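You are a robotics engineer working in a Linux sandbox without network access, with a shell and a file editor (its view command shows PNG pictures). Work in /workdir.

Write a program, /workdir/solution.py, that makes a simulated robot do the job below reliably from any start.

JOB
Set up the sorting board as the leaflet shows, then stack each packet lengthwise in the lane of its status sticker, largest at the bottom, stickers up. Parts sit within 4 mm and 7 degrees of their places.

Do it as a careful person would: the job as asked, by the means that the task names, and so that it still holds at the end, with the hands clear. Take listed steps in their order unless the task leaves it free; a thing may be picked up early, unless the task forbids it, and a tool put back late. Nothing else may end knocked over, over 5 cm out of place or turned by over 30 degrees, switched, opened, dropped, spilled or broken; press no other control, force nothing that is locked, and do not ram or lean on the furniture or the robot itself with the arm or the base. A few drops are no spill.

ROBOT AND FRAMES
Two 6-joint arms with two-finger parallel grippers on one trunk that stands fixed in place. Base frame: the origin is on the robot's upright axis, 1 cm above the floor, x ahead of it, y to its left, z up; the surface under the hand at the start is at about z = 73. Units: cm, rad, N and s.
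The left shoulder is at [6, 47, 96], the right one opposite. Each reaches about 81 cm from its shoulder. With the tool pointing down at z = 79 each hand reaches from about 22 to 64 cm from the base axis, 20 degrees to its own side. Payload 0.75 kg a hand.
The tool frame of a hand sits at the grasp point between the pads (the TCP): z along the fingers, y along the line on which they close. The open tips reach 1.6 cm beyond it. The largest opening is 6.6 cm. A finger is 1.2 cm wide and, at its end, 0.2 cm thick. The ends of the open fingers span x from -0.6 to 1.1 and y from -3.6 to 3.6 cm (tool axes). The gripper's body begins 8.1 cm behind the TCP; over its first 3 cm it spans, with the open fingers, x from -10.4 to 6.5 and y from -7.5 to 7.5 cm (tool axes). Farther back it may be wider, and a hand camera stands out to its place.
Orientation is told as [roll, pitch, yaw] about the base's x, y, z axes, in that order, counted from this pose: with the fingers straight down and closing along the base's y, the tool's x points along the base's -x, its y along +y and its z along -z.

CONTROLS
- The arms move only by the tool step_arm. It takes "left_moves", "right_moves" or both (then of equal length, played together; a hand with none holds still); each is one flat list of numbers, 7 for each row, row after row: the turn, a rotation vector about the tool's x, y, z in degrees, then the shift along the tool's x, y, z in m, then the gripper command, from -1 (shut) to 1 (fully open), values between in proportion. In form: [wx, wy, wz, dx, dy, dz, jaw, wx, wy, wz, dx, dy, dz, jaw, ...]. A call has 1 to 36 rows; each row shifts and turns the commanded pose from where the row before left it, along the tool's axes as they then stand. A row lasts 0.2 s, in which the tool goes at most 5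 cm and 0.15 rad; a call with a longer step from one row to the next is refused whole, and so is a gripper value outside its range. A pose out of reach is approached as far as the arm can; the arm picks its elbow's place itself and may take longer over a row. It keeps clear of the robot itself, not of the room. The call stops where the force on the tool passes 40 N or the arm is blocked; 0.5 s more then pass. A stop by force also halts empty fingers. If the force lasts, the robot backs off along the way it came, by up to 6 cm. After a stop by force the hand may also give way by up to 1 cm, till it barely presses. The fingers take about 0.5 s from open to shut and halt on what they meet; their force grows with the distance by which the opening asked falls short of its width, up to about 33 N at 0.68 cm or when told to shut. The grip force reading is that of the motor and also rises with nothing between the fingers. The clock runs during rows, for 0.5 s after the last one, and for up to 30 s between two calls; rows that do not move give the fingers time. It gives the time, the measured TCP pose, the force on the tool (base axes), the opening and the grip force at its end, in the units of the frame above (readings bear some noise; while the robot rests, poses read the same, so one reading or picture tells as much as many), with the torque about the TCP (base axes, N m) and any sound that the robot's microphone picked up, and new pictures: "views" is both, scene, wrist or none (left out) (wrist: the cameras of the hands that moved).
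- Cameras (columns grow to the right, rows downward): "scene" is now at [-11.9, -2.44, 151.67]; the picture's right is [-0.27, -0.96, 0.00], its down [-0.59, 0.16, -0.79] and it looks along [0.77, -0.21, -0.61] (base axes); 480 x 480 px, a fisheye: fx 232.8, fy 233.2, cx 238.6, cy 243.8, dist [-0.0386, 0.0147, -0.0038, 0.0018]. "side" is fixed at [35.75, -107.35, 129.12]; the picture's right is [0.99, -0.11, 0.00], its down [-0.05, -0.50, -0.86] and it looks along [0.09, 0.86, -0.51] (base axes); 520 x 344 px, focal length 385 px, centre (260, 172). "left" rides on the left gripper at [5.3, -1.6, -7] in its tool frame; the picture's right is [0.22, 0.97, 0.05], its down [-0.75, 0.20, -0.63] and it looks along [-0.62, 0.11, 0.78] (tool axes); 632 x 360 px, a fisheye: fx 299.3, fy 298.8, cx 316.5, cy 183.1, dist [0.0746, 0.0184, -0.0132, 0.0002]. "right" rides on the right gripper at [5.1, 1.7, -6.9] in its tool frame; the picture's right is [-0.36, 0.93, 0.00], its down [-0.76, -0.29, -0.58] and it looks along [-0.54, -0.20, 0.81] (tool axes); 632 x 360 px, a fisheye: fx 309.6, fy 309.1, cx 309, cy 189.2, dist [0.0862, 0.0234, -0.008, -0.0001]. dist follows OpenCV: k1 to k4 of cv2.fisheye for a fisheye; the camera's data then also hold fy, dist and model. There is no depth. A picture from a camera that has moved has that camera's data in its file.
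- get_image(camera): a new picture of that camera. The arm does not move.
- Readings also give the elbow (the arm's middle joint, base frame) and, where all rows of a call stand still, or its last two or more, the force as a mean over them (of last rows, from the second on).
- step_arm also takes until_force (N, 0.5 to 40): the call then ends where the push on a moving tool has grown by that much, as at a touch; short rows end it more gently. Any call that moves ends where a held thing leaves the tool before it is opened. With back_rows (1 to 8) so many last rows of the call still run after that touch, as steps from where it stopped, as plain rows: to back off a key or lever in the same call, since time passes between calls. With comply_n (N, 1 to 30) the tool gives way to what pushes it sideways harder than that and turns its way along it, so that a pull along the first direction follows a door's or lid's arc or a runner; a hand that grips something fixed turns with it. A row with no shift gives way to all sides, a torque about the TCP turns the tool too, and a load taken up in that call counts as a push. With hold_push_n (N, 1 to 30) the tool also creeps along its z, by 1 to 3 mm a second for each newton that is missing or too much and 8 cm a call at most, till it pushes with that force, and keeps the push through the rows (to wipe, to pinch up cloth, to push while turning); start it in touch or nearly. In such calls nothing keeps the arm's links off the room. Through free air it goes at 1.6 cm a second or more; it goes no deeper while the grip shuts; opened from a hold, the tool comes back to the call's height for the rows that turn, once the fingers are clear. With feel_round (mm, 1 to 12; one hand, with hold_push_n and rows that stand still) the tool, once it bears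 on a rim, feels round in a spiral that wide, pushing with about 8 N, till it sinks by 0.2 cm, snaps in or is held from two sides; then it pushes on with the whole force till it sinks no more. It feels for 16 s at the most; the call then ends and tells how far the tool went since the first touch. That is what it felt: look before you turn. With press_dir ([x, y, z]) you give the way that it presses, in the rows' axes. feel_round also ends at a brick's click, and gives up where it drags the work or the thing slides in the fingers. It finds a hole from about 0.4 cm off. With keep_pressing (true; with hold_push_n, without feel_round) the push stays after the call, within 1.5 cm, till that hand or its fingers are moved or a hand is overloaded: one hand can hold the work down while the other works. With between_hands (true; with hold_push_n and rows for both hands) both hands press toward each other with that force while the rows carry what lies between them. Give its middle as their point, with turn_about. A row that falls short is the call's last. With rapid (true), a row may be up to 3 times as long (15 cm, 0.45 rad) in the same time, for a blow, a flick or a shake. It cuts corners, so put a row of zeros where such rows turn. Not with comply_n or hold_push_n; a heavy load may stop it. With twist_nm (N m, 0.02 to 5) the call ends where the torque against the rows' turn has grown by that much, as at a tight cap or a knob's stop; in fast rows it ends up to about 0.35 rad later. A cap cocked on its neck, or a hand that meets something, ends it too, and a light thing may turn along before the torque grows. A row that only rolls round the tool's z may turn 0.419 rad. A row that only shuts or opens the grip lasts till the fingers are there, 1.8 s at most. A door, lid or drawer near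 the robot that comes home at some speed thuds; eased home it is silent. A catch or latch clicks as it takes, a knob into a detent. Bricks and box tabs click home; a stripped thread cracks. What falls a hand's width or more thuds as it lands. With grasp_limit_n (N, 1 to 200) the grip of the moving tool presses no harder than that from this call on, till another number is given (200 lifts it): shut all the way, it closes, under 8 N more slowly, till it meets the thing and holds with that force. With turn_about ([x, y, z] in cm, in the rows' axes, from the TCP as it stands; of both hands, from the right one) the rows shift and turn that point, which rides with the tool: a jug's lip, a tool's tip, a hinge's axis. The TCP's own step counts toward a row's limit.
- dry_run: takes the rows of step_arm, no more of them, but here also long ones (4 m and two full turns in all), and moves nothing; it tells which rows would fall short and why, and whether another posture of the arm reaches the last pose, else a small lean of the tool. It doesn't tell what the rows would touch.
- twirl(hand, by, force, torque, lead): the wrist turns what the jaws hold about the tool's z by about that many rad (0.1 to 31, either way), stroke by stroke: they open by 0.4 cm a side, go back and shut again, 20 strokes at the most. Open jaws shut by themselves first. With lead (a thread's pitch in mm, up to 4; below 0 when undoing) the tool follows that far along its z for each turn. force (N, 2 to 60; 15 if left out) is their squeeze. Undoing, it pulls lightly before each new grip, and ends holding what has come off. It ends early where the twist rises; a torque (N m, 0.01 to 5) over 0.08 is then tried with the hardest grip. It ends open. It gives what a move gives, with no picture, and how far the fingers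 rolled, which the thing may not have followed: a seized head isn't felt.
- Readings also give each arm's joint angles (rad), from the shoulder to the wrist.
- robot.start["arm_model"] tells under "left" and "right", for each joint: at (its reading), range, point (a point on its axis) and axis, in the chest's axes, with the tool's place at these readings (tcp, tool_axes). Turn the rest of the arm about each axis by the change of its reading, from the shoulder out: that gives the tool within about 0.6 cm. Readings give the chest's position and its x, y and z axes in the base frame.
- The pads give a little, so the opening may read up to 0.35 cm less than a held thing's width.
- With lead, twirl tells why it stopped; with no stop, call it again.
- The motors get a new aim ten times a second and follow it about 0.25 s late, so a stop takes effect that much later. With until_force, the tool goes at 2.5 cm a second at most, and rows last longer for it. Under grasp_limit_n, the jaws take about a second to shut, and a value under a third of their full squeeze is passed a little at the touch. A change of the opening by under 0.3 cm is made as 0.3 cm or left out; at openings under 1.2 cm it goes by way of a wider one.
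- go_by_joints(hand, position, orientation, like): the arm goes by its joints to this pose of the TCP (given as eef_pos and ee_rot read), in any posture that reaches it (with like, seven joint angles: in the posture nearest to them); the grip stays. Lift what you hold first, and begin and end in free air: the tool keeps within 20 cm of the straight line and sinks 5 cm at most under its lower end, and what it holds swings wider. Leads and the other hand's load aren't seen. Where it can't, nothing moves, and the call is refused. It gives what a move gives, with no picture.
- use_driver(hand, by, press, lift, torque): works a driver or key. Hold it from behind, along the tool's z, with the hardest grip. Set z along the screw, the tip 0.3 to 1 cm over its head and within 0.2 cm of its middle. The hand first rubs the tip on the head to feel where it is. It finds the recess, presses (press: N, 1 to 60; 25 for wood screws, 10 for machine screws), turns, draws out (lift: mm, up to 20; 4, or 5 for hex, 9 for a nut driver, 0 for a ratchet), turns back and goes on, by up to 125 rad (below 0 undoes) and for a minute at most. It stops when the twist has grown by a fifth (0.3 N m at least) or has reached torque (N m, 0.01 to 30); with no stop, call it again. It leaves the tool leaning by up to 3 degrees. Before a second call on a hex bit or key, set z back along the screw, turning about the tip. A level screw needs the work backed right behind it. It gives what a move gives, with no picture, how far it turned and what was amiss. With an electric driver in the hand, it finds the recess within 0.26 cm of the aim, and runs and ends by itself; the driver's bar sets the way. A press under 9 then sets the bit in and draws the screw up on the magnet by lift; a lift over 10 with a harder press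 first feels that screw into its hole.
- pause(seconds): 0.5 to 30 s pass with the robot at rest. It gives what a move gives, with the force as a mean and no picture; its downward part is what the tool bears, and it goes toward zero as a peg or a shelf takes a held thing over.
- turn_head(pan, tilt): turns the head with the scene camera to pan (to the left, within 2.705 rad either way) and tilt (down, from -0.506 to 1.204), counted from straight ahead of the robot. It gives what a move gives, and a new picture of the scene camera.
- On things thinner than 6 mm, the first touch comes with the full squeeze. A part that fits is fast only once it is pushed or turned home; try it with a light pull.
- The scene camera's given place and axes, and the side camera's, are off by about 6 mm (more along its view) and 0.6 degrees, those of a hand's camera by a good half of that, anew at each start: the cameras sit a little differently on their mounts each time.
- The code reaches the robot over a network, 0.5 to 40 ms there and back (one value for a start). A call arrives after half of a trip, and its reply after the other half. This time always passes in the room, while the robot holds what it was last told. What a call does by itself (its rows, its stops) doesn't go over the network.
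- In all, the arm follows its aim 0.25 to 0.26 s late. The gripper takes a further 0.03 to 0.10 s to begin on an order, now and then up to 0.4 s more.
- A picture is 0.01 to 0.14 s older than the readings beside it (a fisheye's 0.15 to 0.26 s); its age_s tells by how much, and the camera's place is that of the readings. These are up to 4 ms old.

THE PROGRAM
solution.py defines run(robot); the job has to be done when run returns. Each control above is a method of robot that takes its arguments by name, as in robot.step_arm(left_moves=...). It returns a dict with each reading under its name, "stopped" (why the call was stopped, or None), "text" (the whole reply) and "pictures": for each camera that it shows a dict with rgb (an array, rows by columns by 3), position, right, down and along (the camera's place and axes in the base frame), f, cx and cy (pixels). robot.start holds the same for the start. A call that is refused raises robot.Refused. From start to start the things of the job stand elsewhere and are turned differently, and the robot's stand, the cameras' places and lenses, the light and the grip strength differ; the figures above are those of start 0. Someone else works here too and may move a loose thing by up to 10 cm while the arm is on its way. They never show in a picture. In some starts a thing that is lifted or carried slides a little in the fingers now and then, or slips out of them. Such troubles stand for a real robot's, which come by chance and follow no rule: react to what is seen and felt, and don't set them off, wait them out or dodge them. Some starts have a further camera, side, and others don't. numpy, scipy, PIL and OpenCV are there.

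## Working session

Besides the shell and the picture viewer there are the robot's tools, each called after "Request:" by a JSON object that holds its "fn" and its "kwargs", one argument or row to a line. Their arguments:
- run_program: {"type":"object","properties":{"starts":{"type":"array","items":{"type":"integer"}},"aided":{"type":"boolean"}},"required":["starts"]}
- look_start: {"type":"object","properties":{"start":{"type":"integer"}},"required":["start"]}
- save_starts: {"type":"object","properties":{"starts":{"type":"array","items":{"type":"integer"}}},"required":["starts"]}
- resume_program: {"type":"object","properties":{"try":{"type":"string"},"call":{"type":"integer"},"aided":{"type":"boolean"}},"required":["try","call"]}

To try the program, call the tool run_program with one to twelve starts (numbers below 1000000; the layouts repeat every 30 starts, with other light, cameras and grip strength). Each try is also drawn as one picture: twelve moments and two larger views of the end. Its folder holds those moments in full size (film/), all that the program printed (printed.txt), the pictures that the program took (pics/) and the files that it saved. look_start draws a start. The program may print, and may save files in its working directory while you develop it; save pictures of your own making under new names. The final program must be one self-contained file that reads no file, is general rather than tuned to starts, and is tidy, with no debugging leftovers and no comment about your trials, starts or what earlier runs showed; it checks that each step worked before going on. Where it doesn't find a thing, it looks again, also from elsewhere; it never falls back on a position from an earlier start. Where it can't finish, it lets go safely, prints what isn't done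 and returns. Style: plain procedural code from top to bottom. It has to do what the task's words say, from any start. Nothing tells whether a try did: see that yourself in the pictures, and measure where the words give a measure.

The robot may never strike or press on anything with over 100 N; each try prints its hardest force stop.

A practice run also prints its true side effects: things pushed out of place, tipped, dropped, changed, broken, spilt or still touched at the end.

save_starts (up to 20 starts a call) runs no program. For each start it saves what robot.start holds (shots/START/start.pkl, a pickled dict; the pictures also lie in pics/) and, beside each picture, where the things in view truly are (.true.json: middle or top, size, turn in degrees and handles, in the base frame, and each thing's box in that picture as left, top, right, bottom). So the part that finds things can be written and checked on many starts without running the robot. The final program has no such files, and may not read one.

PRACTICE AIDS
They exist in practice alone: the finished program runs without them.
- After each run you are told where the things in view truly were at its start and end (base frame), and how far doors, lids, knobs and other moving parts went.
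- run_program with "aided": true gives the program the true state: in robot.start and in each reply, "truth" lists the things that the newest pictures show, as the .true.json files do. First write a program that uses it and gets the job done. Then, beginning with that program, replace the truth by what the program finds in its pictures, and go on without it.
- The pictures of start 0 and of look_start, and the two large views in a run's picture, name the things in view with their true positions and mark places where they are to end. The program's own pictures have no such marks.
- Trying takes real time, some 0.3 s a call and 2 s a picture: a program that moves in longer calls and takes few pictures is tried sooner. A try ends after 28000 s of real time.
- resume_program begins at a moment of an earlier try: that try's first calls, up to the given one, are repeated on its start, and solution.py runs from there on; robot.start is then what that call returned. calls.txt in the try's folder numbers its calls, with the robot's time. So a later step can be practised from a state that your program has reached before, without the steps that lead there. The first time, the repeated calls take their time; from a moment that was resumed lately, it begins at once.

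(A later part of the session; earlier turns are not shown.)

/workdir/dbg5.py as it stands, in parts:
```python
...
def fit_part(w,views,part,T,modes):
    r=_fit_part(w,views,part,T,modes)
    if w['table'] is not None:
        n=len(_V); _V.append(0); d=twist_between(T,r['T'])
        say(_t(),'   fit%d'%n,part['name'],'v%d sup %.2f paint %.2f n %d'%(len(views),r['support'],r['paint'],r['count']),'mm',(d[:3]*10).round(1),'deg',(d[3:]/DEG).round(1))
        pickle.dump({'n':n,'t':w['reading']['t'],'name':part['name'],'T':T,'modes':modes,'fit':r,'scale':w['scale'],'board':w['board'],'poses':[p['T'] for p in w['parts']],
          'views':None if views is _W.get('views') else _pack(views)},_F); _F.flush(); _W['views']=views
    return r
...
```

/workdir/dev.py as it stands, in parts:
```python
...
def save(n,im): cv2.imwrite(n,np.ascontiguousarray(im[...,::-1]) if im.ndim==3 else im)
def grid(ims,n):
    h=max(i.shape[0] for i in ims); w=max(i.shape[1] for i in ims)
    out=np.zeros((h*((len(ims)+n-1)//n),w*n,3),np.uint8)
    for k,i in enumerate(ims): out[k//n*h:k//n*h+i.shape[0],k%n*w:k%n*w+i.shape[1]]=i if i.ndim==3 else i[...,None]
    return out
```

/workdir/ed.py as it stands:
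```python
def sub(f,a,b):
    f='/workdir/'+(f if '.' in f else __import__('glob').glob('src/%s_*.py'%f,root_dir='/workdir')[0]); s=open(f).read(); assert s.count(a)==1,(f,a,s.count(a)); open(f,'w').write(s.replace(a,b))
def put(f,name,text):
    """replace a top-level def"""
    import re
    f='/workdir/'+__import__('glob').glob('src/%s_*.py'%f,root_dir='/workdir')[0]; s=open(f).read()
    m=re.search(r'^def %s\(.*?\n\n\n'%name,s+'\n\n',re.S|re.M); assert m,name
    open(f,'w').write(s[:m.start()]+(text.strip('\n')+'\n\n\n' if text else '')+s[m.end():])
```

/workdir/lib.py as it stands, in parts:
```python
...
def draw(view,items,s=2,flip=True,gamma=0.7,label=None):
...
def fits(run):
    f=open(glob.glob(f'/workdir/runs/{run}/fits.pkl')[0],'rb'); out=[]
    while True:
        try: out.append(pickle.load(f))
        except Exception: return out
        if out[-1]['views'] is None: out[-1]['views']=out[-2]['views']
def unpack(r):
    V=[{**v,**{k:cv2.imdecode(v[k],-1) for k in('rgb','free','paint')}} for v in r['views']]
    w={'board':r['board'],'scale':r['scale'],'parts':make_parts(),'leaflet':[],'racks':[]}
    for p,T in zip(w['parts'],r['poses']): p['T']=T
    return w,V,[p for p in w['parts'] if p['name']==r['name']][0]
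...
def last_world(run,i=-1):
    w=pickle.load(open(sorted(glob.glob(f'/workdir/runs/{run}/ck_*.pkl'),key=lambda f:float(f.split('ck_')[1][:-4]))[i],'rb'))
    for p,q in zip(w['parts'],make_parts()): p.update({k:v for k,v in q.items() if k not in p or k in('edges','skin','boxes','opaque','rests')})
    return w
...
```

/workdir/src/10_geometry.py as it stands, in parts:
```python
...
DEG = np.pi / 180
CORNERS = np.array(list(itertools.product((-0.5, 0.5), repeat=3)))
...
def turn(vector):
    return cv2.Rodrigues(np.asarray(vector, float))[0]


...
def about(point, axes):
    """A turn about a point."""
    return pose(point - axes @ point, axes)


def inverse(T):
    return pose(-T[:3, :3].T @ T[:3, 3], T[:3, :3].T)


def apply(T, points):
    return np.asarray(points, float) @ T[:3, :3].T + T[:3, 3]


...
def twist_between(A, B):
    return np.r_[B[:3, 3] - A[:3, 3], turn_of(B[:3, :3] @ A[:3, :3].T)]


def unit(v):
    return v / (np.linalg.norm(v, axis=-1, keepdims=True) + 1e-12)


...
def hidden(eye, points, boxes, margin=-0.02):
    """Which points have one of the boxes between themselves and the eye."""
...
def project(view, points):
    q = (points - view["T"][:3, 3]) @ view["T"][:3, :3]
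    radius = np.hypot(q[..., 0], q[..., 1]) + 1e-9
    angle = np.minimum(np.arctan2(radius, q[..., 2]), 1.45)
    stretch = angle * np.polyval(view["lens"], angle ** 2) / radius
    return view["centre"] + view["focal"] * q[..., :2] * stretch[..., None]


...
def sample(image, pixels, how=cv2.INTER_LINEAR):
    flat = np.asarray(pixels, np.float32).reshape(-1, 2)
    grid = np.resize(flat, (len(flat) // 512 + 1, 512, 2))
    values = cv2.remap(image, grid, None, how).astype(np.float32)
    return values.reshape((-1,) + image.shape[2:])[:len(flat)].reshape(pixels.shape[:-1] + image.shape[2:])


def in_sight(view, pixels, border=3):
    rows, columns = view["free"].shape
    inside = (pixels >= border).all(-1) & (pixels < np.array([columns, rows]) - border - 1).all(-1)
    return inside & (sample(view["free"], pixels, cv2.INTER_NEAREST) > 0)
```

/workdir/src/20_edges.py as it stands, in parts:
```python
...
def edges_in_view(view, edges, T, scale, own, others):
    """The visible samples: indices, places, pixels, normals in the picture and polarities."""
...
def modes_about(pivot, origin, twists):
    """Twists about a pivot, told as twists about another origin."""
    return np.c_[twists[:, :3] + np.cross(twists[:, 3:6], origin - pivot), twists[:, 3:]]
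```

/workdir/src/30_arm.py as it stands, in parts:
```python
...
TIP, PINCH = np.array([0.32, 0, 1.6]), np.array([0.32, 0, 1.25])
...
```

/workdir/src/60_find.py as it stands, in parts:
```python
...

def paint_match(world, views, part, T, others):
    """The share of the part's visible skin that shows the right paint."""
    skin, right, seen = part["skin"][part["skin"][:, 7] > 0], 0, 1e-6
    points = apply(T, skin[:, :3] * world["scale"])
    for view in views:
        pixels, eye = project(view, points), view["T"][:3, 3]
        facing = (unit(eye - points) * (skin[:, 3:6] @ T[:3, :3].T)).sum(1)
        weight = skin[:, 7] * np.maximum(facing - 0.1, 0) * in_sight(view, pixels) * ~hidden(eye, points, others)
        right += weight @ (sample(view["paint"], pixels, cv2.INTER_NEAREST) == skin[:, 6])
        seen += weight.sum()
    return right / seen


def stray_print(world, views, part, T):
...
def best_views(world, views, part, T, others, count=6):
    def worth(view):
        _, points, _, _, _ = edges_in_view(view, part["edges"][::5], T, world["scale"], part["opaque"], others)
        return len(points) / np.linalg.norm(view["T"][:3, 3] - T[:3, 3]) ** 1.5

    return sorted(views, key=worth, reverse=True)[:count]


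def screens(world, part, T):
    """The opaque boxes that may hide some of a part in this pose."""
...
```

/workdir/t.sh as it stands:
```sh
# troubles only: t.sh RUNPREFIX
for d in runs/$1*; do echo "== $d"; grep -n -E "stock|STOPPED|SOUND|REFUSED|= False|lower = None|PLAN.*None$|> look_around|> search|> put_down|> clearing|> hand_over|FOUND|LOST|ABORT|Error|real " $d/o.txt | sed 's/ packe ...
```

```bash
cd /workdir && cp -r src bak/src_021; sh t.sh 021 | sed 's/; the commanded.*//; s/stopped in //'
```

```text
== runs/021_start39
1 #102 stock True k 1.037 [53.95 0.85 75.05] 3.5 ['yellow', 'blue', 'green', 'red'] missing []
754 #504 confirm medium red = False seat mm [-159.1 503.8 -57.3] deg 159.0
756 #505 take = False 
757 #505 > look_around [35.9 34.6 76.4]
759 #515 confirm medium red = False seat mm [-159.1 503.8 -57.3] deg 159.0
761 #515 confirm medium red 0.33 = False seat mm [-159.1 503.8 -57.3] deg 159.0
776 #515 FOUND medium red [32.06 30.77 74.33] up [0. 0. 1.]
1144 #688 lower = None 
1146 #689 deliver = False 
1148 #689 > hand_over right move(r[l-70 tip[-0. -0.3 1.2] r0 c0.0] -> l[l60 tip[ 0. -2.4 1.9] r0 c2.2] at [ 39.6 11.5 105.3] yaw 154 last Fa
1165 #694 > hand_over right move(r[l-70 tip[-0. -0.3 1.2] r0 c0.0] -> l[l60 tip[ 0. -2.4 1.9] r0 c2.2] at [ 43. 6.3 103.9] yaw 152 last Fals
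1182 #699 > hand_over right move(r[l-70 tip[-0. -0.3 1.2] r0 c0.0] -> l[l60 tip[ 0. -2.4 1.9] r0 c2.2] at [44.3 10.8 99.9] yaw 157 last Fals
1199 #704 > hand_over right move(r[l-70 tip[-0. -0.3 1.2] r0 c0.0] -> l[l60 tip[ 0. -2.4 1.9] r0 c2.2] at [ 44. -1. 110.2] yaw 172 last Fals
1216 #709 > hand_over right move(r[l-70 tip[-0. -0.3 1.2] r0 c0.0] -> l[l60 tip[ 0. -2.4 1.9] r0 c2.2] at [ 40.6 7. 105.3] yaw 160 last Fals
1233 #714 > hand_over right move(r[l-70 tip[-0. -0.3 1.2] r0 c0.0] -> l[l60 tip[ 0. -2.4 1.9] r0 c2.2] at [ 43. -4.5 108.4] yaw 170 last Fal
1250 #719 > hand_over right move(r[l-70 tip[-0. -0.3 1.2] r0 c0.0] -> l[l60 tip[ 0. -2.4 1.9] r0 c2.2] at [ 40.3 -5.8 109.4] yaw 174 last Fa
1267 #724 > put_down right
1268 #726 glide right 0.50 True = False calls 1 mm [ 3.7 2.4 13. ] deg 2.1 F [-10. -4. 28.]
1274 #729 > look_around [ 34.4 -24.9 76.5]
1278 #740 confirm small green = False seat mm [-210.1 -191.3 -68.2] deg 99.6
1280 #740 confirm small green 0.33 = False seat mm [-210.1 -191.3 -68.2] deg 99.6
1303 #740 LOST small green
1306 #740 > search small green
1307 #740 > look_around [ 34.4 -24.9 76.5]
1331 #753 FOUND small green [ 34.47 -23.79 77.64] up [-0.01 -1. 0. ]
1370 #765 lower = None 
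1372 #766 deliver = False 
1374 #766 > hand_over right move(r[l56 tip[ 0. -2.6 1.1] r0 c0.0] -> l[l-15 tip[0. 1.2 0.9] r0 c4.2] at [ 48.1 8.7 106.2] yaw -9 last False 
1391 #772 > hand_over right move(r[l56 tip[ 0. -2.6 1.1] r0 c0.0] -> l[l-15 tip[0. 1.2 0.9] r0 c4.2] at [ 48.1 -2.5 105.6] yaw 8 last False 
1437 #786 > hand_over right move(r[l51 tip[ 0. -2.4 1. ] r0 c0.0] -> l[l7 tip[0. 1.2 0.9] r0 c4.2] at [ 35.5 -2.4 104.9] yaw 35 last False c
1454 #791 > hand_over right move(r[l51 tip[ 0. -2.4 1. ] r0 c0.0] -> l[l7 tip[0. 1.2 0.9] r0 c4.2] at [ 40.8 -3.1 102.1] yaw 11 last False c
1471 #796 > hand_over right move(r[l51 tip[ 0. -2.4 1. ] r0 c0.0] -> l[l7 tip[0. 1.2 0.9] r0 c4.2] at [ 41.6 4.1 108.1] yaw 4 last False c8.
1488 #801 > hand_over right move(r[l51 tip[ 0. -2.4 1. ] r0 c0.0] -> l[l7 tip[0. 1.2 0.9] r0 c4.2] at [ 43.9 -4.4 108.2] yaw 4 last False c8
1505 #808 > hand_over right move(r[l51 tip[ 0. -2.4 1. ] r0 c0.0] -> l[l7 tip[0. 1.2 0.9] r0 c4.2] at [49.1 -9.2 97.2] yaw 6 last False c8.7
1522 #815 > put_down right
1529 #820 > look_around [ 34.2 -24. 79. ]
1531 #831 confirm small green = False seat mm [-213.9 -172.5 -50.6] deg 101.4
1533 #831 confirm small green 0.33 = False seat mm [-213.9 -172.5 -50.6] deg 101.4
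1556 #831 FOUND small green [ 33.76 -23.1 74.29] up [ 0. -0. 1.]
1590 #841 lower = None 
1591:ABORT trouble
1611:END 2064.7 #841 real 1906 cpu 206
ly:2/1.3 lb:2/1.5 lg:2/2.2 lr:2/1.6 my:2/1.1 mg:1/0.7 mr:3/1.8 sy:1/1.6 sb:2/1.9 sr:2/1.1 ys:1/2.1 bs:1/1.4 gs:1/1.8 rs:1/1.9 d1:1/3.4 d2:1/0.7 d3:1/0.8 d4:1/2.0 
== runs/021_start40
1 #102 stock True k 0.976 [55.09 -4.33 75.13] -6.3 ['yellow', 'blue', 'green', 'red'] missing []
1093:END 1514.8 #698 real 1375 cpu 112
ly:2/0.5 lb:2/0.9 lg:2/1.5 lr:2/0.8 my:1/1.2 mg:1/1.5 mr:2/1.8 sy:2/1.3 sb:1/3.0 sg:1/0.8 sr:1/0.7 ys:1/0.9 bs:1/0.4 gs:1/0.4 rs:2/1.0 d1:1/1.4 d2:1/1.4 d3:1/1.6 d4:1/1.0 
== runs/021_start41
1 #100 stock True k 1.034 [57. -5.92 74.84] 1.4 ['yellow', 'blue', 'green', 'red'] missing []
503 #405 confirm large red = False seat mm [-219.7 139.5 -8.9] deg 76.2
505 #406 take = False 
506 #406 > look_around [35.1 -8. 76.4]
514 #428 confirm large red = False seat mm [-219.7 139.5 -8.9] deg 76.2
516 #428 confirm large red 0.33 = False seat mm [-219.7 139.5 -8.9] deg 76.2
534 #428 FOUND large red [37.11 -2.19 74.2 ] up [ 0. -0.01 1. ]
1184 #758 inspect = False 
1185 #758 > clearing_move medium green
1312 #805 lower = None 
1314 #806 deliver = False 
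1316 #806 > hand_over right move(r[l-83 tip[0.1 0.6 3.6] r0 c0.0] -> l[l30 tip[ 0. -2.4 1.4] r0 c4.9] at [ 36.5 8.2 109.1] yaw 150 last Fals
1333 #811 > hand_over right move(r[l-83 tip[0.1 0.6 3.6] r0 c0.0] -> l[l30 tip[ 0. -2.4 1.4] r0 c4.9] at [ 37. 1.1 109.6] yaw 165 last False
1350 #816 > hand_over right move(r[l-83 tip[0.1 0.6 3.6] r0 c0.0] -> l[l30 tip[ 0. -2.4 1.4] r0 c4.9] at [ 36.2 3.8 102.3] yaw 158 last Fals
1367 #821 > hand_over right move(r[l-83 tip[0.1 0.6 3.6] r0 c0.0] -> l[l30 tip[ 0. -2.4 1.4] r0 c4.9] at [ 35.9 1.2 108.4] yaw 174 last Fals
1384 #826 > hand_over right move(r[l-83 tip[0.1 0.6 3.6] r0 c0.0] -> l[l30 tip[ 0. -2.4 1.4] r0 c4.9] at [ 38.2 5.4 106.2] yaw 151 last Fals
1401 #831 > hand_over right move(r[l-83 tip[0.1 0.6 3.6] r0 c0.0] -> l[l30 tip[ 0. -2.4 1.4] r0 c4.9] at [ 36.6 -0.7 107.7] yaw 168 last Fal
1418 #836 > hand_over right move(r[l-83 tip[0.1 0.6 3.6] r0 c0.0] -> l[l30 tip[ 0. -2.4 1.4] r0 c4.9] at [ 30.4 6.5 100.9] yaw 149 last Fals
1435 #841 > put_down right
1442 #846 > look_around [ 34.7 -39. 76.7]
1444 #859 confirm small green = False seat mm [-226.6 -265.6 -67.9] deg 127.4
1446 #859 confirm small green 0.33 = False seat mm [-226.6 -265.6 -67.9] deg 127.4
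1458 #859 FOUND small green [ 37.4 -34.57 74.14] up [-0. -0. 1.]
1507 #871 lower = None 
1509 #872 deliver = False 
1511 #872 > hand_over right move(r[l70 tip[ 0.3 -3.3 2.3] r0 c0.0] -> l[l-7 tip[0. 1.2 1.4] r0 c4.3] at [ 39.5 6.5 106.7] yaw -7 last False 
1528 #878 > hand_over right move(r[l70 tip[ 0.3 -3.3 2.3] r0 c0.0] -> l[l-7 tip[0. 1.2 1.4] r0 c4.3] at [ 43.9 -5.4 101.4] yaw -8 last False
1545 #883 > hand_over right move(r[l70 tip[ 0.3 -3.3 2.3] r0 c0.0] -> l[l-7 tip[0. 1.2 1.4] r0 c4.3] at [ 47.2 -0.8 106.5] yaw -2 last False
1562 #888 > hand_over right move(r[l70 tip[ 0.3 -3.3 2.3] r0 c0.0] -> l[l-7 tip[0. 1.2 1.4] r0 c4.3] at [ 40.6 -5.9 103. ] yaw 6 last False 
1579 #895 > hand_over right move(r[l70 tip[ 0.3 -3.3 2.3] r0 c0.0] -> l[l-7 tip[0. 1.2 1.4] r0 c4.3] at [43.9 -1.4 97.4] yaw 4 last False c8
1596 #900 > hand_over right move(r[l70 tip[ 0.3 -3.3 2.3] r0 c0.0] -> l[l-7 tip[0. 1.2 1.4] r0 c4.3] at [ 44.9 -2.4 109.1] yaw 3 last False 
1613 #907 > hand_over right move(r[l70 tip[ 0.3 -3.3 2.3] r0 c0.0] -> l[l-7 tip[0. 1.2 1.4] r0 c4.3] at [ 43.6 1.8 107.6] yaw 0 last False c
1630 #912 > put_down right
1637 #917 > look_around [ 35.9 -35.1 78.5]
1639 #928 confirm small green = False seat mm [-221.1 -226.4 -48.8] deg 90.4
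1641 #928 confirm small green 0.33 = False seat mm [-221.1 -226.4 -48.8] deg 90.4
1658 #928 FOUND small green [ 32.56 -32.53 74.01] up [ 0. -0. 1.]
1778:END 2320.2 #971 real 2096 cpu 222
ly:2/2.4 lb:1/2.3 lg:2/1.2 lr:3/2.4 my:1/1.5 mg:2/0.9 mr:2/1.5 sy:1/2.4 sb:2/2.9 sg:6/3.1 sr:1/2.9 ys:2/0.8 bs:1/0.6 gs:1/1.1 rs:2/1.1 d1:1/1.6 d2:1/1.6 d3:1/2.6 d4:1/1.8 
== runs/021_start42
1 #97 stock True k 1.003 [ 52.24 -17.59 74.95] 1.6 ['yellow', 'blue', 'green', 'red'] missing []
1000 #656 lower = None 
1002 #657 deliver = False 
1004 #657 > hand_over left move(l[l75 tip[ 0.1 -1.5 2.5] r0 c0.0] -> r[l0 tip[0. 2.5 2. ] r5 c2.9] at [28.7 -8.6 97.5] yaw -147 last False c
1021 #662 > hand_over left move(l[l75 tip[ 0.1 -1.5 2.5] r0 c0.0] -> r[l0 tip[0. 2.5 2. ] r5 c2.9] at [ 47.5 -2.2 109.2] yaw -155 last False
1053 #669 lower = None 
1055 #670 deliver = False 
1057 #670 > hand_over left move(l[l74 tip[ 0.1 -0.8 2.5] r0 c0.0] -> r[l0 tip[0. 2.5 2. ] r5 c2.9] at [34.9 -3.7 93.2] yaw -145 last False c
1074 #675 > hand_over left move(l[l74 tip[ 0.1 -0.8 2.5] r0 c0.0] -> r[l0 tip[0. 2.5 2. ] r5 c2.9] at [ 30.4 -5.4 104. ] yaw -168 last False
1305:END 1677.5 #767 real 1544 cpu 139
ly:1/1.9 lb:1/1.2 lg:2/0.9 lr:1/2.3 my:1/1.7 mg:1/2.3 mr:2/1.4 sy:2/0.5 sb:2/2.7 sg:1/1.1 sr:2/2.6 ys:1/1.2 bs:1/1.2 gs:2/0.4 rs:2/0.6 d1:1/0.9 d2:2/1.1 d3:1/0.6 d4:1/0.8 
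== runs/021_start44
1 #101 stock True k 0.954 [57.37 -1.16 74.18] 1.9 ['yellow', 'blue', 'green', 'red'] missing []
15 #108 STOPPED row 11 (right hand): the held thing left the tool
16 #108 glide right 1.20 True = False calls 1 mm [-0.1 -0.9 0.8] deg 0.1 F [2. 2. 0.]
22 #110 > search divider 3
23 #110 > look_around [ 35.2 -15.9 83.6]
50 #123 FOUND divider 3 [ 34.83 -15.37 73.3 ] up [0. 0. 1.]
637 #462 STOPPED row 7 (left hand): the held thing left the tool
639 #463 deliver = False 
643 #465 > search large blue
644 #465 > look_around [36. -2.3 92.7]
661 #487 FOUND large blue [35.18 -2.16 73.44] up [ 0. -0. 1.]
1074 #694 lower = None 
1076 #695 deliver = False 
1078 #695 > hand_over right move(r[l66 tip[ 0.1 -0.7 1.6] r0 c0.0] -> l[l0 tip[0. 2.1 1.2] r0 c4.6] at [ 37.8 -5.1 107.1] yaw 24 last False 
1110 #706 lower = None 
1112 #707 deliver = False 
1114 #707 > hand_over right move(r[l51 tip[ 0.1 -0.2 1.8] r0 c0.0] -> l[l-22 tip[0. 2.1 1.2] r0 c4.7] at [ 42.8 -10.1 101.2] yaw 19 last Fal
1305:END 1790.5 #783 real 1599 cpu 145
ly:1/0.7 lb:3/2.5 lg:2/2.2 lr:1/1.1 my:1/1.8 mg:2/2.2 mr:1/3.0 sy:2/1.5 sb:2/0.8 sg:2/1.3 sr:2/0.8 ys:1/0.8 bs:1/0.8 gs:1/0.3 rs:1/0.8 d1:1/1.0 d2:1/0.3 d3:2/1.0 d4:1/1.2 
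== runs/021_start45
1 #100 stock True k 0.945 [ 51.31 -21.67 75.15] 3.9 ['yellow', 'blue', 'green', 'red'] missing []
782 #523 lower = None 
784 #524 deliver = False 
786 #524 > hand_over right move(r[l75 tip[-0. 0.2 2.6] r0 c0.0] -> l[l-30 tip[0. 2.1 1.1] r0 c4.8] at [ 35.1 2.9 107.5] yaw -19 last False c
823 #533 lower = None 
825 #534 deliver = False 
827 #534 > hand_over right move(r[l72 tip[-0. -0.9 2. ] r0 c0.0] -> l[l-22 tip[0. 2.1 1.1] r0 c4.7] at [ 42.1 -4.8 103.7] yaw -13 last False
874 #544 glide right 0.70 True = False calls 1 mm [2.2 1.9 7.6] deg 1.3 F [ 2. -1. 10.]
875 #544 lower = None 
877 #545 deliver = False 
897 #558 confirm small green = False seat mm [ 0. -0. 0.] deg 0.0
898 #558 > look_around [ 51.6 -26.4 82.7]
902 #568 confirm small green = False seat mm [ 0. -0. 0.] deg 0.0
904 #568 confirm small green 0.33 = False seat mm [ 0. -0. 0.] deg 0.0
908 #568 confirm medium green = False seat mm [-1. 0.1 -0.1] deg 0.5
910 #568 confirm medium green 0.33 = False seat mm [-1. 0.1 -0.1] deg 0.5
930 #568 confirm large green = False seat mm [ 0. -0.9 -0.4] deg 0.5
932 #568 confirm large green 0.33 = False seat mm [ 0. -0.9 -0.4] deg 0.5
998 #568 LOST large green
999 #568 LOST medium green
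1000 #568 FOUND small green [ 48.29 -26.53 82.71] up [ 0.02 -0.01 1. ]
1004 #568 > search large green
1005 #568 > look_around [ 51.6 -26.5 75.1]
1062 #578 FOUND large green [ 51.56 -26.79 78.52] up [0.01 0.1 0.99]
1063 #578 LOST medium green
1066 #578 > search medium green
1067 #578 > look_around [ 51.5 -26.4 79.3]
1075 #588 confirm large green = False seat mm [-3.3 -3.8 33.6] deg 6.3
1099 #588 LOST medium green
1124 #610 LOST medium green
1161 #638 LOST medium green
1163 #638 > search medium green
1164 #638 > look_around [ 51.5 -26.4 79.3]
1198 #650 LOST medium green
1200:ABORT trouble
1218:END 1515.1 #650 real 1429 cpu 188
ly:1/1.2 lb:1/0.7 lg:2/33.3 lr:1/0.9 my:1/0.6 mr:1/1.8 sg:1/33.0 sr:1/1.8 ys:1/0.7 bs:1/0.4 gs:1/0.5 rs:2/0.9 d1:1/1.6 d2:1/1.3 d3:1/1.0 d4:1/1.0 
```

```bash
cd /workdir && sed -n 1110,1146p runs/021_start39/o.txt | cut -c8-150 | sed 's/  */ /g'; cat show.py
```

```text
#676 confirm small green packet = True seat mm [-194.8 124.2 -90.7] deg 71.6
#676 deliver = True 
#676 carry = None 

#676 PLAN small green packet move(r[l30 tip[ 0. -0.6 1.4] r0 c0.5] -> r[l30 tip[ 0. -0.6 1.4] r0 c0.7] at [54.3 -4.3 83.3] yaw -86 last Tru
#676 > take small green packet r[l30 tip[ 0. -0.6 1.4] r0 c0.5]
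#680 fit304 small green packet v1 sup 0.67 paint 0.74 n 158 mm [ 0. -0.7 -2.2] deg [ 0. -0. -0.1]
#680 confirm small green packet = True seat mm [-194.8 123.6 -92.8] deg 71.4
#681 glide right 0.70 True = True calls 1 mm [ 1.2 -0.6 -0.8] deg 0.1 F [1. 3. 3.]
#681 settle right [0.2 0.2 0.3] = True calls 0 mm [ 1.2 -0.6 -0.8] deg 0.1 F [1. 3. 3.]
#682 fit305 small green packet v1 sup 0.65 paint 0.65 n 158 mm [-0. 0. -0.5] deg [ 0.1 -0.1 -0.1]
#682 confirm small green packet = True seat mm [-194.9 123.6 -93.3] deg 71.4
#683 glide right 0.70 True = True calls 1 mm [-0.6 -1.2 -2. ] deg 0.3 F [ 1. -0. 3.]
#683 settle right [0.2 0.2 0.4] = True calls 0 mm [-0.6 -1.2 -2. ] deg 0.3 F [ 1. -0. 3.]
#684 set_jaws right 0 = True open 4.42 N 15.1
#684 pinch right small green packet r[l30 tip[ 0. -0.6 1.4] r0 c0.5] = True 
#685 glide right 1.20 True = True calls 1 mm [-1.7 -0.9 -1.6] deg 0.6 F [-1. -1. -5.]
#685 take = True 
#685 > carry right move(r[l30 tip[ 0. -0.6 1.4] r0 c0.5] -> r[l30 tip[ 0. -0.6 1.4] r0 c0.7] at [54.3 -4.3 83.3] yaw -86 last True c1.2)
#685 > deliver right move(r[l30 tip[ 0. -0.6 1.4] r0 c0.5] -> r[l30 tip[ 0. -0.6 1.4] r0 c0.7] at [54.3 -4.3 83.3] yaw -86 last True c1.2) 
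#687 > lower right move(r[l30 tip[ 0. -0.6 1.4] r0 c0.5] -> r[l30 tip[ 0. -0.6 1.4] r0 c0.7] at [54.3 -4.3 83.3] yaw -86 last True c1.2) No
#688 fit306 small green packet v1 sup 0.54 paint 0.48 n 96 mm [0.5 0. 1. ] deg [-0.8 0.9 -0.3]
#688 fit307 small green packet v1 sup 0.54 paint 0.48 n 96 mm [ 0.5 -0. 1.1] deg [-0.9 0.9 -0.3]
#688 fit308 small green packet v1 sup 0.53 paint 0.48 n 96 mm [0.5 0. 1. ] deg [-0.8 1. -0.3]
#688 fit309 small green packet v1 sup 0.40 paint 1.00 n 96 mm [-6.4 -0. -3.1] deg [-3. 10.8 -1.7]
#688 fit310 small green packet v1 sup 0.32 paint 1.00 n 173 mm [-0.2 -0.4 -8.2] deg [-3.5 7.9 -2.3]
#688 fit311 small green packet v1 sup 0.33 paint 0.72 n 133 mm [-4.7 -0.7 19.9] deg [ 0.2 -6.7 -0.3]
#688 fit312 small green packet v1 sup 0.41 paint 0.68 n 130 mm [ 0.6 -0.2 7.1] deg [ -2. -11.3 -1.2]
#688 fit313 small green packet v1 sup 0.54 paint 0.48 n 96 mm [3.2 0.3 2.4] deg [-0. -8.8 -0.2]
#688 fit314 small green packet v1 sup 0.53 paint 0.48 n 96 mm [-1.8 -0.2 -0.8] deg [-1.6 10.7 -0.4]
#688 fit315 small green packet v1 sup 0.46 paint 0.71 n 101 mm [-0.4 0.7 -8.7] deg [ 0.5 21.3 1.1]
#688 fit316 small green packet v1 sup 0.39 paint 0.00 n 157 mm [-18.2 -0.6 -17. ] deg [ 0.5 -4.8 0.3]
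#688 fit317 small green packet v1 sup 0.31 paint 1.00 n 154 mm [-17. -1.3 -10.6] deg [-0.7 -1.6 -0.6]
#688 fit318 small green packet v1 sup 0.52 paint 1.00 n 99 mm [-1.8 -0.5 -7.7] deg [ 0.1 -9.4 -1.2]
#688 lower = None 
#689 glide right 1.20 True = True calls 1 mm [-1.8 0.5 -0.9] deg 0.3 F [-1. -1. -5.]
#689 deliver = False 
from lib import *
import sys
F=fits(sys.argv[1]); ims=[]
for n in map(int,sys.argv[2:]):
    r=F[n]; w,V,p=unpack(r)
    for v in V: ims.append(overlay(w,v,p,[r['fit']['T']],'%d %s s%.2f p%.2f'%(n,p['name'],r['fit']['support'],r['fit']['paint'])))
save('v/a.png',grid(ims,3))
```

```bash
cd /workdir && cat > show2.py <<'E'
from lib import *
import sys
F=fits(sys.argv[1]); ims=[]
for n in map(int,sys.argv[2:]):
    r=F[n]; w,V,p=unpack(r)
    for v in V[:1]:
        ims.append(draw(v,[(edges_in_view(v,p['edges'],r['fit']['T'],w['scale'],p['opaque'],[])[2],(255,0,255))],1,label='%d %s s%.2f p%.2f'%(n,p['name'],r['fit']['support'],r['fit']['paint'])))
pal=np.array([(255,255,0),(0,0,255),(0,255,0),(255,0,0),(200,200,200),(120,80,30)],np.uint8); ims.append(np.ascontiguousarray(pal[v['paint']][::-1,::-1]))
save('v/a.png',grid(ims,2))
E
python3 show2.py 021_start39 305 306 318
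```

```text
(no output)
```

View /workdir/v/a.png

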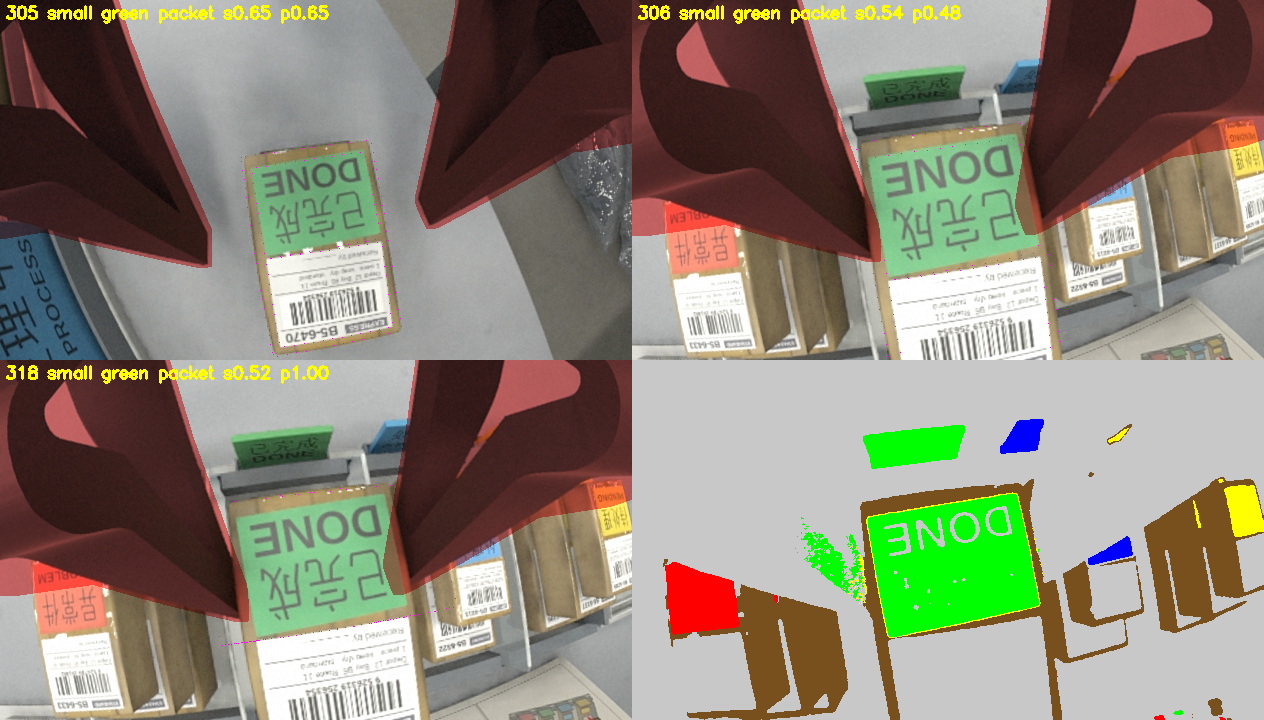

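```bash
cd /workdir && cat > e1.py <<'E'
from ed import *
put('60','paint_match','''
def paint_match(world, views, part, T, others):
    """The share of the part's visible skin that shows the right paint between its print; less if little is visible."""
    skin, right, seen = part["skin"][part["skin"][:, 7] > 0], 0, 0.3
    points = apply(T, skin[:, :3] * world["scale"])
    for view in views:
        eye, spots = view["T"][:3, 3], project(view, points[:, None] + 0.5 * CORNERS)
        facing = (unit(eye - points) * (skin[:, 3:6] @ T[:3, :3].T)).sum(1)
        weight = skin[:, 7] * np.maximum(facing - 0.1, 0) * in_sight(view, spots).all(1) * ~hidden(eye, points, others)
        right += weight @ np.minimum(2 * (sample(view["paint"], spots, cv2.INTER_NEAREST) == skin[:, 6:7]).mean(1), 1)
        seen += weight.sum()
    return right / seen
''')
E
python3 e1.py; cat > m72.py <<'E'
from lib import *
import sys
out=[]
for run in sys.argv[1:]:
    F=fits(run); last=None
    for i,r in enumerate(F):
        if r['views'] is last or 'divider' in r['name']: continue
        last=r['views']; w,V,p=unpack(r); T=r['fit']['T']; o=screens(w,p,T)
        hand=i+2<len(F) and F[i+2]['views'] is last and F[i+2]['name']==r['name'] and len(V)<3
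        out.append((run[4:],i,r['name'],hand,r['fit']['support'],r['fit']['paint'],paint_match(w,best_views(w,V,p,T,o),p,T,o)))
for kind in ('small','medium','large','sign'):
  for h in (0,1):
    a=np.array([o[4:] for o in out if kind in o[2] and o[3]==h]); print(kind,h,len(a),*[np.percentile(a[:,j],[1,5,25,50]).round(2) for j in range(3)])
for o in sorted(out,key=lambda o:o[4]*o[6])[:22]: print(*o[:4],np.round(o[4:],2))
E
python3 m72.py 021_start39 021_start40 021_start41 021_start42 021_start44 021_start45 018_start68 018_start37
```

```text
small 0 170 [0.19 0.56 0.61 0.65] [0.23 0.69 0.74 0.82] [0.28 0.8  0.89 0.97]
small 1 129 [0.23 0.26 0.34 0.54] [0.05 0.16 0.52 0.73] [0.1  0.21 0.65 0.91]
medium 0 107 [0.13 0.62 0.67 0.7 ] [0.32 0.83 0.95 0.98] [0.3  0.95 0.97 0.98]
medium 1 52 [0.54 0.57 0.61 0.63] [0.78 0.93 0.95 1.  ] [0.91 0.95 0.96 0.97]
large 0 168 [0.15 0.61 0.68 0.71] [0.27 0.86 0.93 0.97] [0.28 0.91 0.96 0.97]
large 1 85 [0.58 0.59 0.63 0.65] [0.75 0.84 0.93 0.95] [0.82 0.89 0.95 0.97]
sign 0 138 [0.25 0.54 0.64 0.7 ] [0.   0.61 0.97 1.  ] [0.56 0.71 0.93 0.94]
sign 1 105 [0.46 0.5  0.59 0.66] [0.51 0.85 0.94 0.99] [0.49 0.84 0.94 0.96]
start41 418 small green packet True [0.24 0.04 0.05]
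start37 191 blue sign False [0.09 0.12 0.16]
start68 72 large yellow packet False [0.07 0.28 0.28]
start41 405 small green packet True [0.25 0.08 0.09]
start39 206 medium red packet False [0.1  0.29 0.26]
start39 207 medium red packet False [0.1  0.25 0.26]
start41 444 small green packet True [0.22 0.1  0.14]
start41 457 small green packet True [0.27 0.13 0.11]
start41 470 small green packet True [0.23 0.14 0.15]
start41 628 small green packet False [0.14 0.23 0.28]
start41 431 small green packet True [0.26 0.14 0.15]
start68 186 large blue packet False [0.16 0.25 0.28]
start41 496 small green packet False [0.2  0.24 0.26]
start41 483 small green packet True [0.27 0.19 0.19]
start68 150 large blue packet False [0.21 0.23 0.26]
start41 149 large red packet False [0.12 0.38 0.51]
start37 90 blue sign False [0.12 0.54 0.61]
start39 384 small green packet True [0.29 0.22 0.27]
start39 579 small green packet True [0.24 0.33 0.33]
start39 358 small green packet True [0.26 0.26 0.31]
start39 345 small green packet True [0.3  0.24 0.27]
start39 592 small green packet False [0.17 0.45 0.49]
```

```bash
cd /workdir && cat > m73.py <<'E'
from lib import *
import sys
from multiprocessing import Pool
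cv2.setNumThreads(1)
def job(run):
    out=[]; F=fits(run); last=None; W=last_world(run); rg=np.random.default_rng(0)
    for i,r in enumerate(F):
        if r['views'] is last: continue
        last=r['views']
        if not(i+2<len(F) and F[i+2]['views'] is last and F[i+2]['name']==r['name'] and len(last)<3 and np.allclose(F[i+2]['T'],r['T'])): continue
        w,V,p=unpack(r); here=V[0]['T']@inverse(W['arms'][V[0]['hand']]['camera']); grip=inverse(here)@r['T']; thin=V[0]['opening']<1.5
        def fa(slide,swing,swung=0.0):
            guess = here @ about(PINCH, turn(swung * Y)) @ grip
            twists = np.diag([slide, 0.04, slide, 0.08 if thin else 0.03, swing, 0.02 if thin else 0.008])
            modes = modes_about(apply(here, PINCH), guess[:3, 3], twists @ np.kron(np.eye(2), here[:3, :3].T))
            f=fit_part(w,V,p,guess,modes); f['ang']=np.linalg.norm(twist_between(r['T'],f['T'])[3:])/DEG; return f
        near=max((fa(.15,.04),fa(.35,.07),fa(.7,.16)),key=lambda f:f['score'])
        if near['score']>0.5 and rg.random()>0.15: continue
        far=max([f for f in (fa(.9,.13,a*DEG) for a in range(-90,91,20)) if np.linalg.norm(twist_between(near['T'],f['T'])[3:])>.25],key=lambda f:f['rank'])
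        out.append((run[2:],i,r['name'],len(V),near['score'],far['score'],far['ang'],far['count']/max(near['count'],1)))
    return out
out=sum(Pool(3).map(job,sys.argv[1:]),[]); pickle.dump(out,open('m73.pkl','wb')); print(len(out))
for o in sorted(out,key=lambda o:o[4]-o[5])[:60]: print(*o[:4],*np.round(o[4:],2))
E
nproc; OMP_NUM_THREADS=1 timeout 560 python3 m73.py 021_start39 021_start40 021_start42 021_start44 021_start45 018_start51 020_start73 018_start37 | sed 's/ packet//'
```

```text
2
134
1_start45 256 small green 2 0.14 0.46 70.94 0.92
1_start39 384 small green 2 0.08 0.36 98.37 0.83
1_start45 227 small green 2 0.18 0.46 74.16 1.08
1_start39 358 small green 2 0.08 0.36 99.57 0.88
1_start44 344 small green 2 0.22 0.49 98.84 1.21
1_start39 345 small green 2 0.08 0.35 95.84 0.8
1_start39 566 small green 2 0.09 0.36 68.56 0.98
1_start39 488 small green 2 0.19 0.45 64.74 0.79
1_start39 475 small green 2 0.1 0.36 64.3 1.01
1_start39 332 small green 2 0.12 0.37 99.85 0.88
1_start39 371 small green 2 0.1 0.33 98.19 0.86
1_start39 319 small green 2 0.17 0.39 101.11 0.85
1_start44 318 small green 2 0.22 0.44 82.4 0.7
1_start42 340 small blue 2 0.18 0.4 73.42 1.04
1_start39 553 small green 2 0.13 0.34 70.93 0.98
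1_start39 397 small green 2 0.21 0.42 101.33 0.84
1_start39 540 small green 2 0.14 0.34 67.6 1.02
1_start42 301 small blue 2 0.17 0.37 74.84 1.06
1_start39 579 small green 2 0.15 0.34 70.74 0.95
1_start39 527 small green 2 0.19 0.38 67.98 0.93
1_start42 353 small blue 2 0.23 0.42 72.07 0.97
1_start42 314 small blue 2 0.22 0.39 75.49 1.06
1_start39 459 small green 1 0.45 0.61 67.27 0.61
1_start39 514 small green 2 0.23 0.38 69.66 0.87
1_start45 295 small green 1 0.48 0.56 37.45 0.92
1_start45 214 small green 1 0.49 0.57 74.93 0.61
8_start37 78 blue sign 2 0.52 0.58 68.44 1.02
1_start45 208 small red 1 0.47 0.5 73.81 0.45
1_start42 68 red sign 2 0.59 0.6 89.33 1.0
1_start42 404 small yellow 1 0.52 0.53 39.4 0.59
1_start40 251 small green 1 0.53 0.54 104.77 0.72
8_start37 66 blue sign 2 0.43 0.44 94.87 0.77
1_start39 109 red sign 2 0.46 0.46 89.53 0.99
1_start44 124 red sign 2 0.58 0.57 89.98 1.01
1_start42 410 small yellow 1 0.47 0.47 60.15 0.28
8_start37 48 blue sign 2 0.46 0.45 20.33 1.46
1_start40 104 green sign 2 0.71 0.69 89.61 0.94
1_start42 136 blue sign 2 0.42 0.39 89.52 1.07
1_start39 462 small green 1 0.47 0.44 64.96 0.44
1_start44 53 divider 4 2 0.36 0.31 40.75 0.89
1_start42 241 small red 1 0.47 0.42 38.99 1.04
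8_start37 84 blue sign 2 0.49 0.44 45.57 1.0
1_start42 288 small blue 1 0.48 0.42 60.24 0.74
1_start39 264 small red 1 0.46 0.4 84.52 0.72
1_start45 90 green sign 2 0.5 0.44 85.18 0.95
1_start42 379 small blue 1 0.49 0.42 59.74 0.74
1_start42 110 blue sign 2 0.45 0.38 89.96 1.04
8_start37 149 blue sign 2 0.48 0.42 31.82 1.27
1_start45 269 small green 1 0.45 0.38 17.06 0.81
1_start45 84 green sign 2 0.63 0.56 89.86 1.01
1_start45 243 small green 1 0.48 0.4 75.44 0.47
1_start40 158 large green 1 0.6 0.52 70.86 0.61
1_start42 366 small blue 1 0.5 0.42 57.25 0.65
1_start42 98 green sign 2 0.6 0.52 90.04 0.96
1_start39 617 small green 1 0.47 0.38 92.64 0.35
1_start39 300 small green 1 0.53 0.44 82.01 0.42
1_start44 302 small green 1 0.47 0.38 100.31 0.79
1_start39 106 red sign 2 0.52 0.42 89.54 0.97
1_start40 227 small red 1 0.54 0.44 23.94 0.98
8_start37 72 blue sign 2 0.57 0.46 88.37 0.77
```

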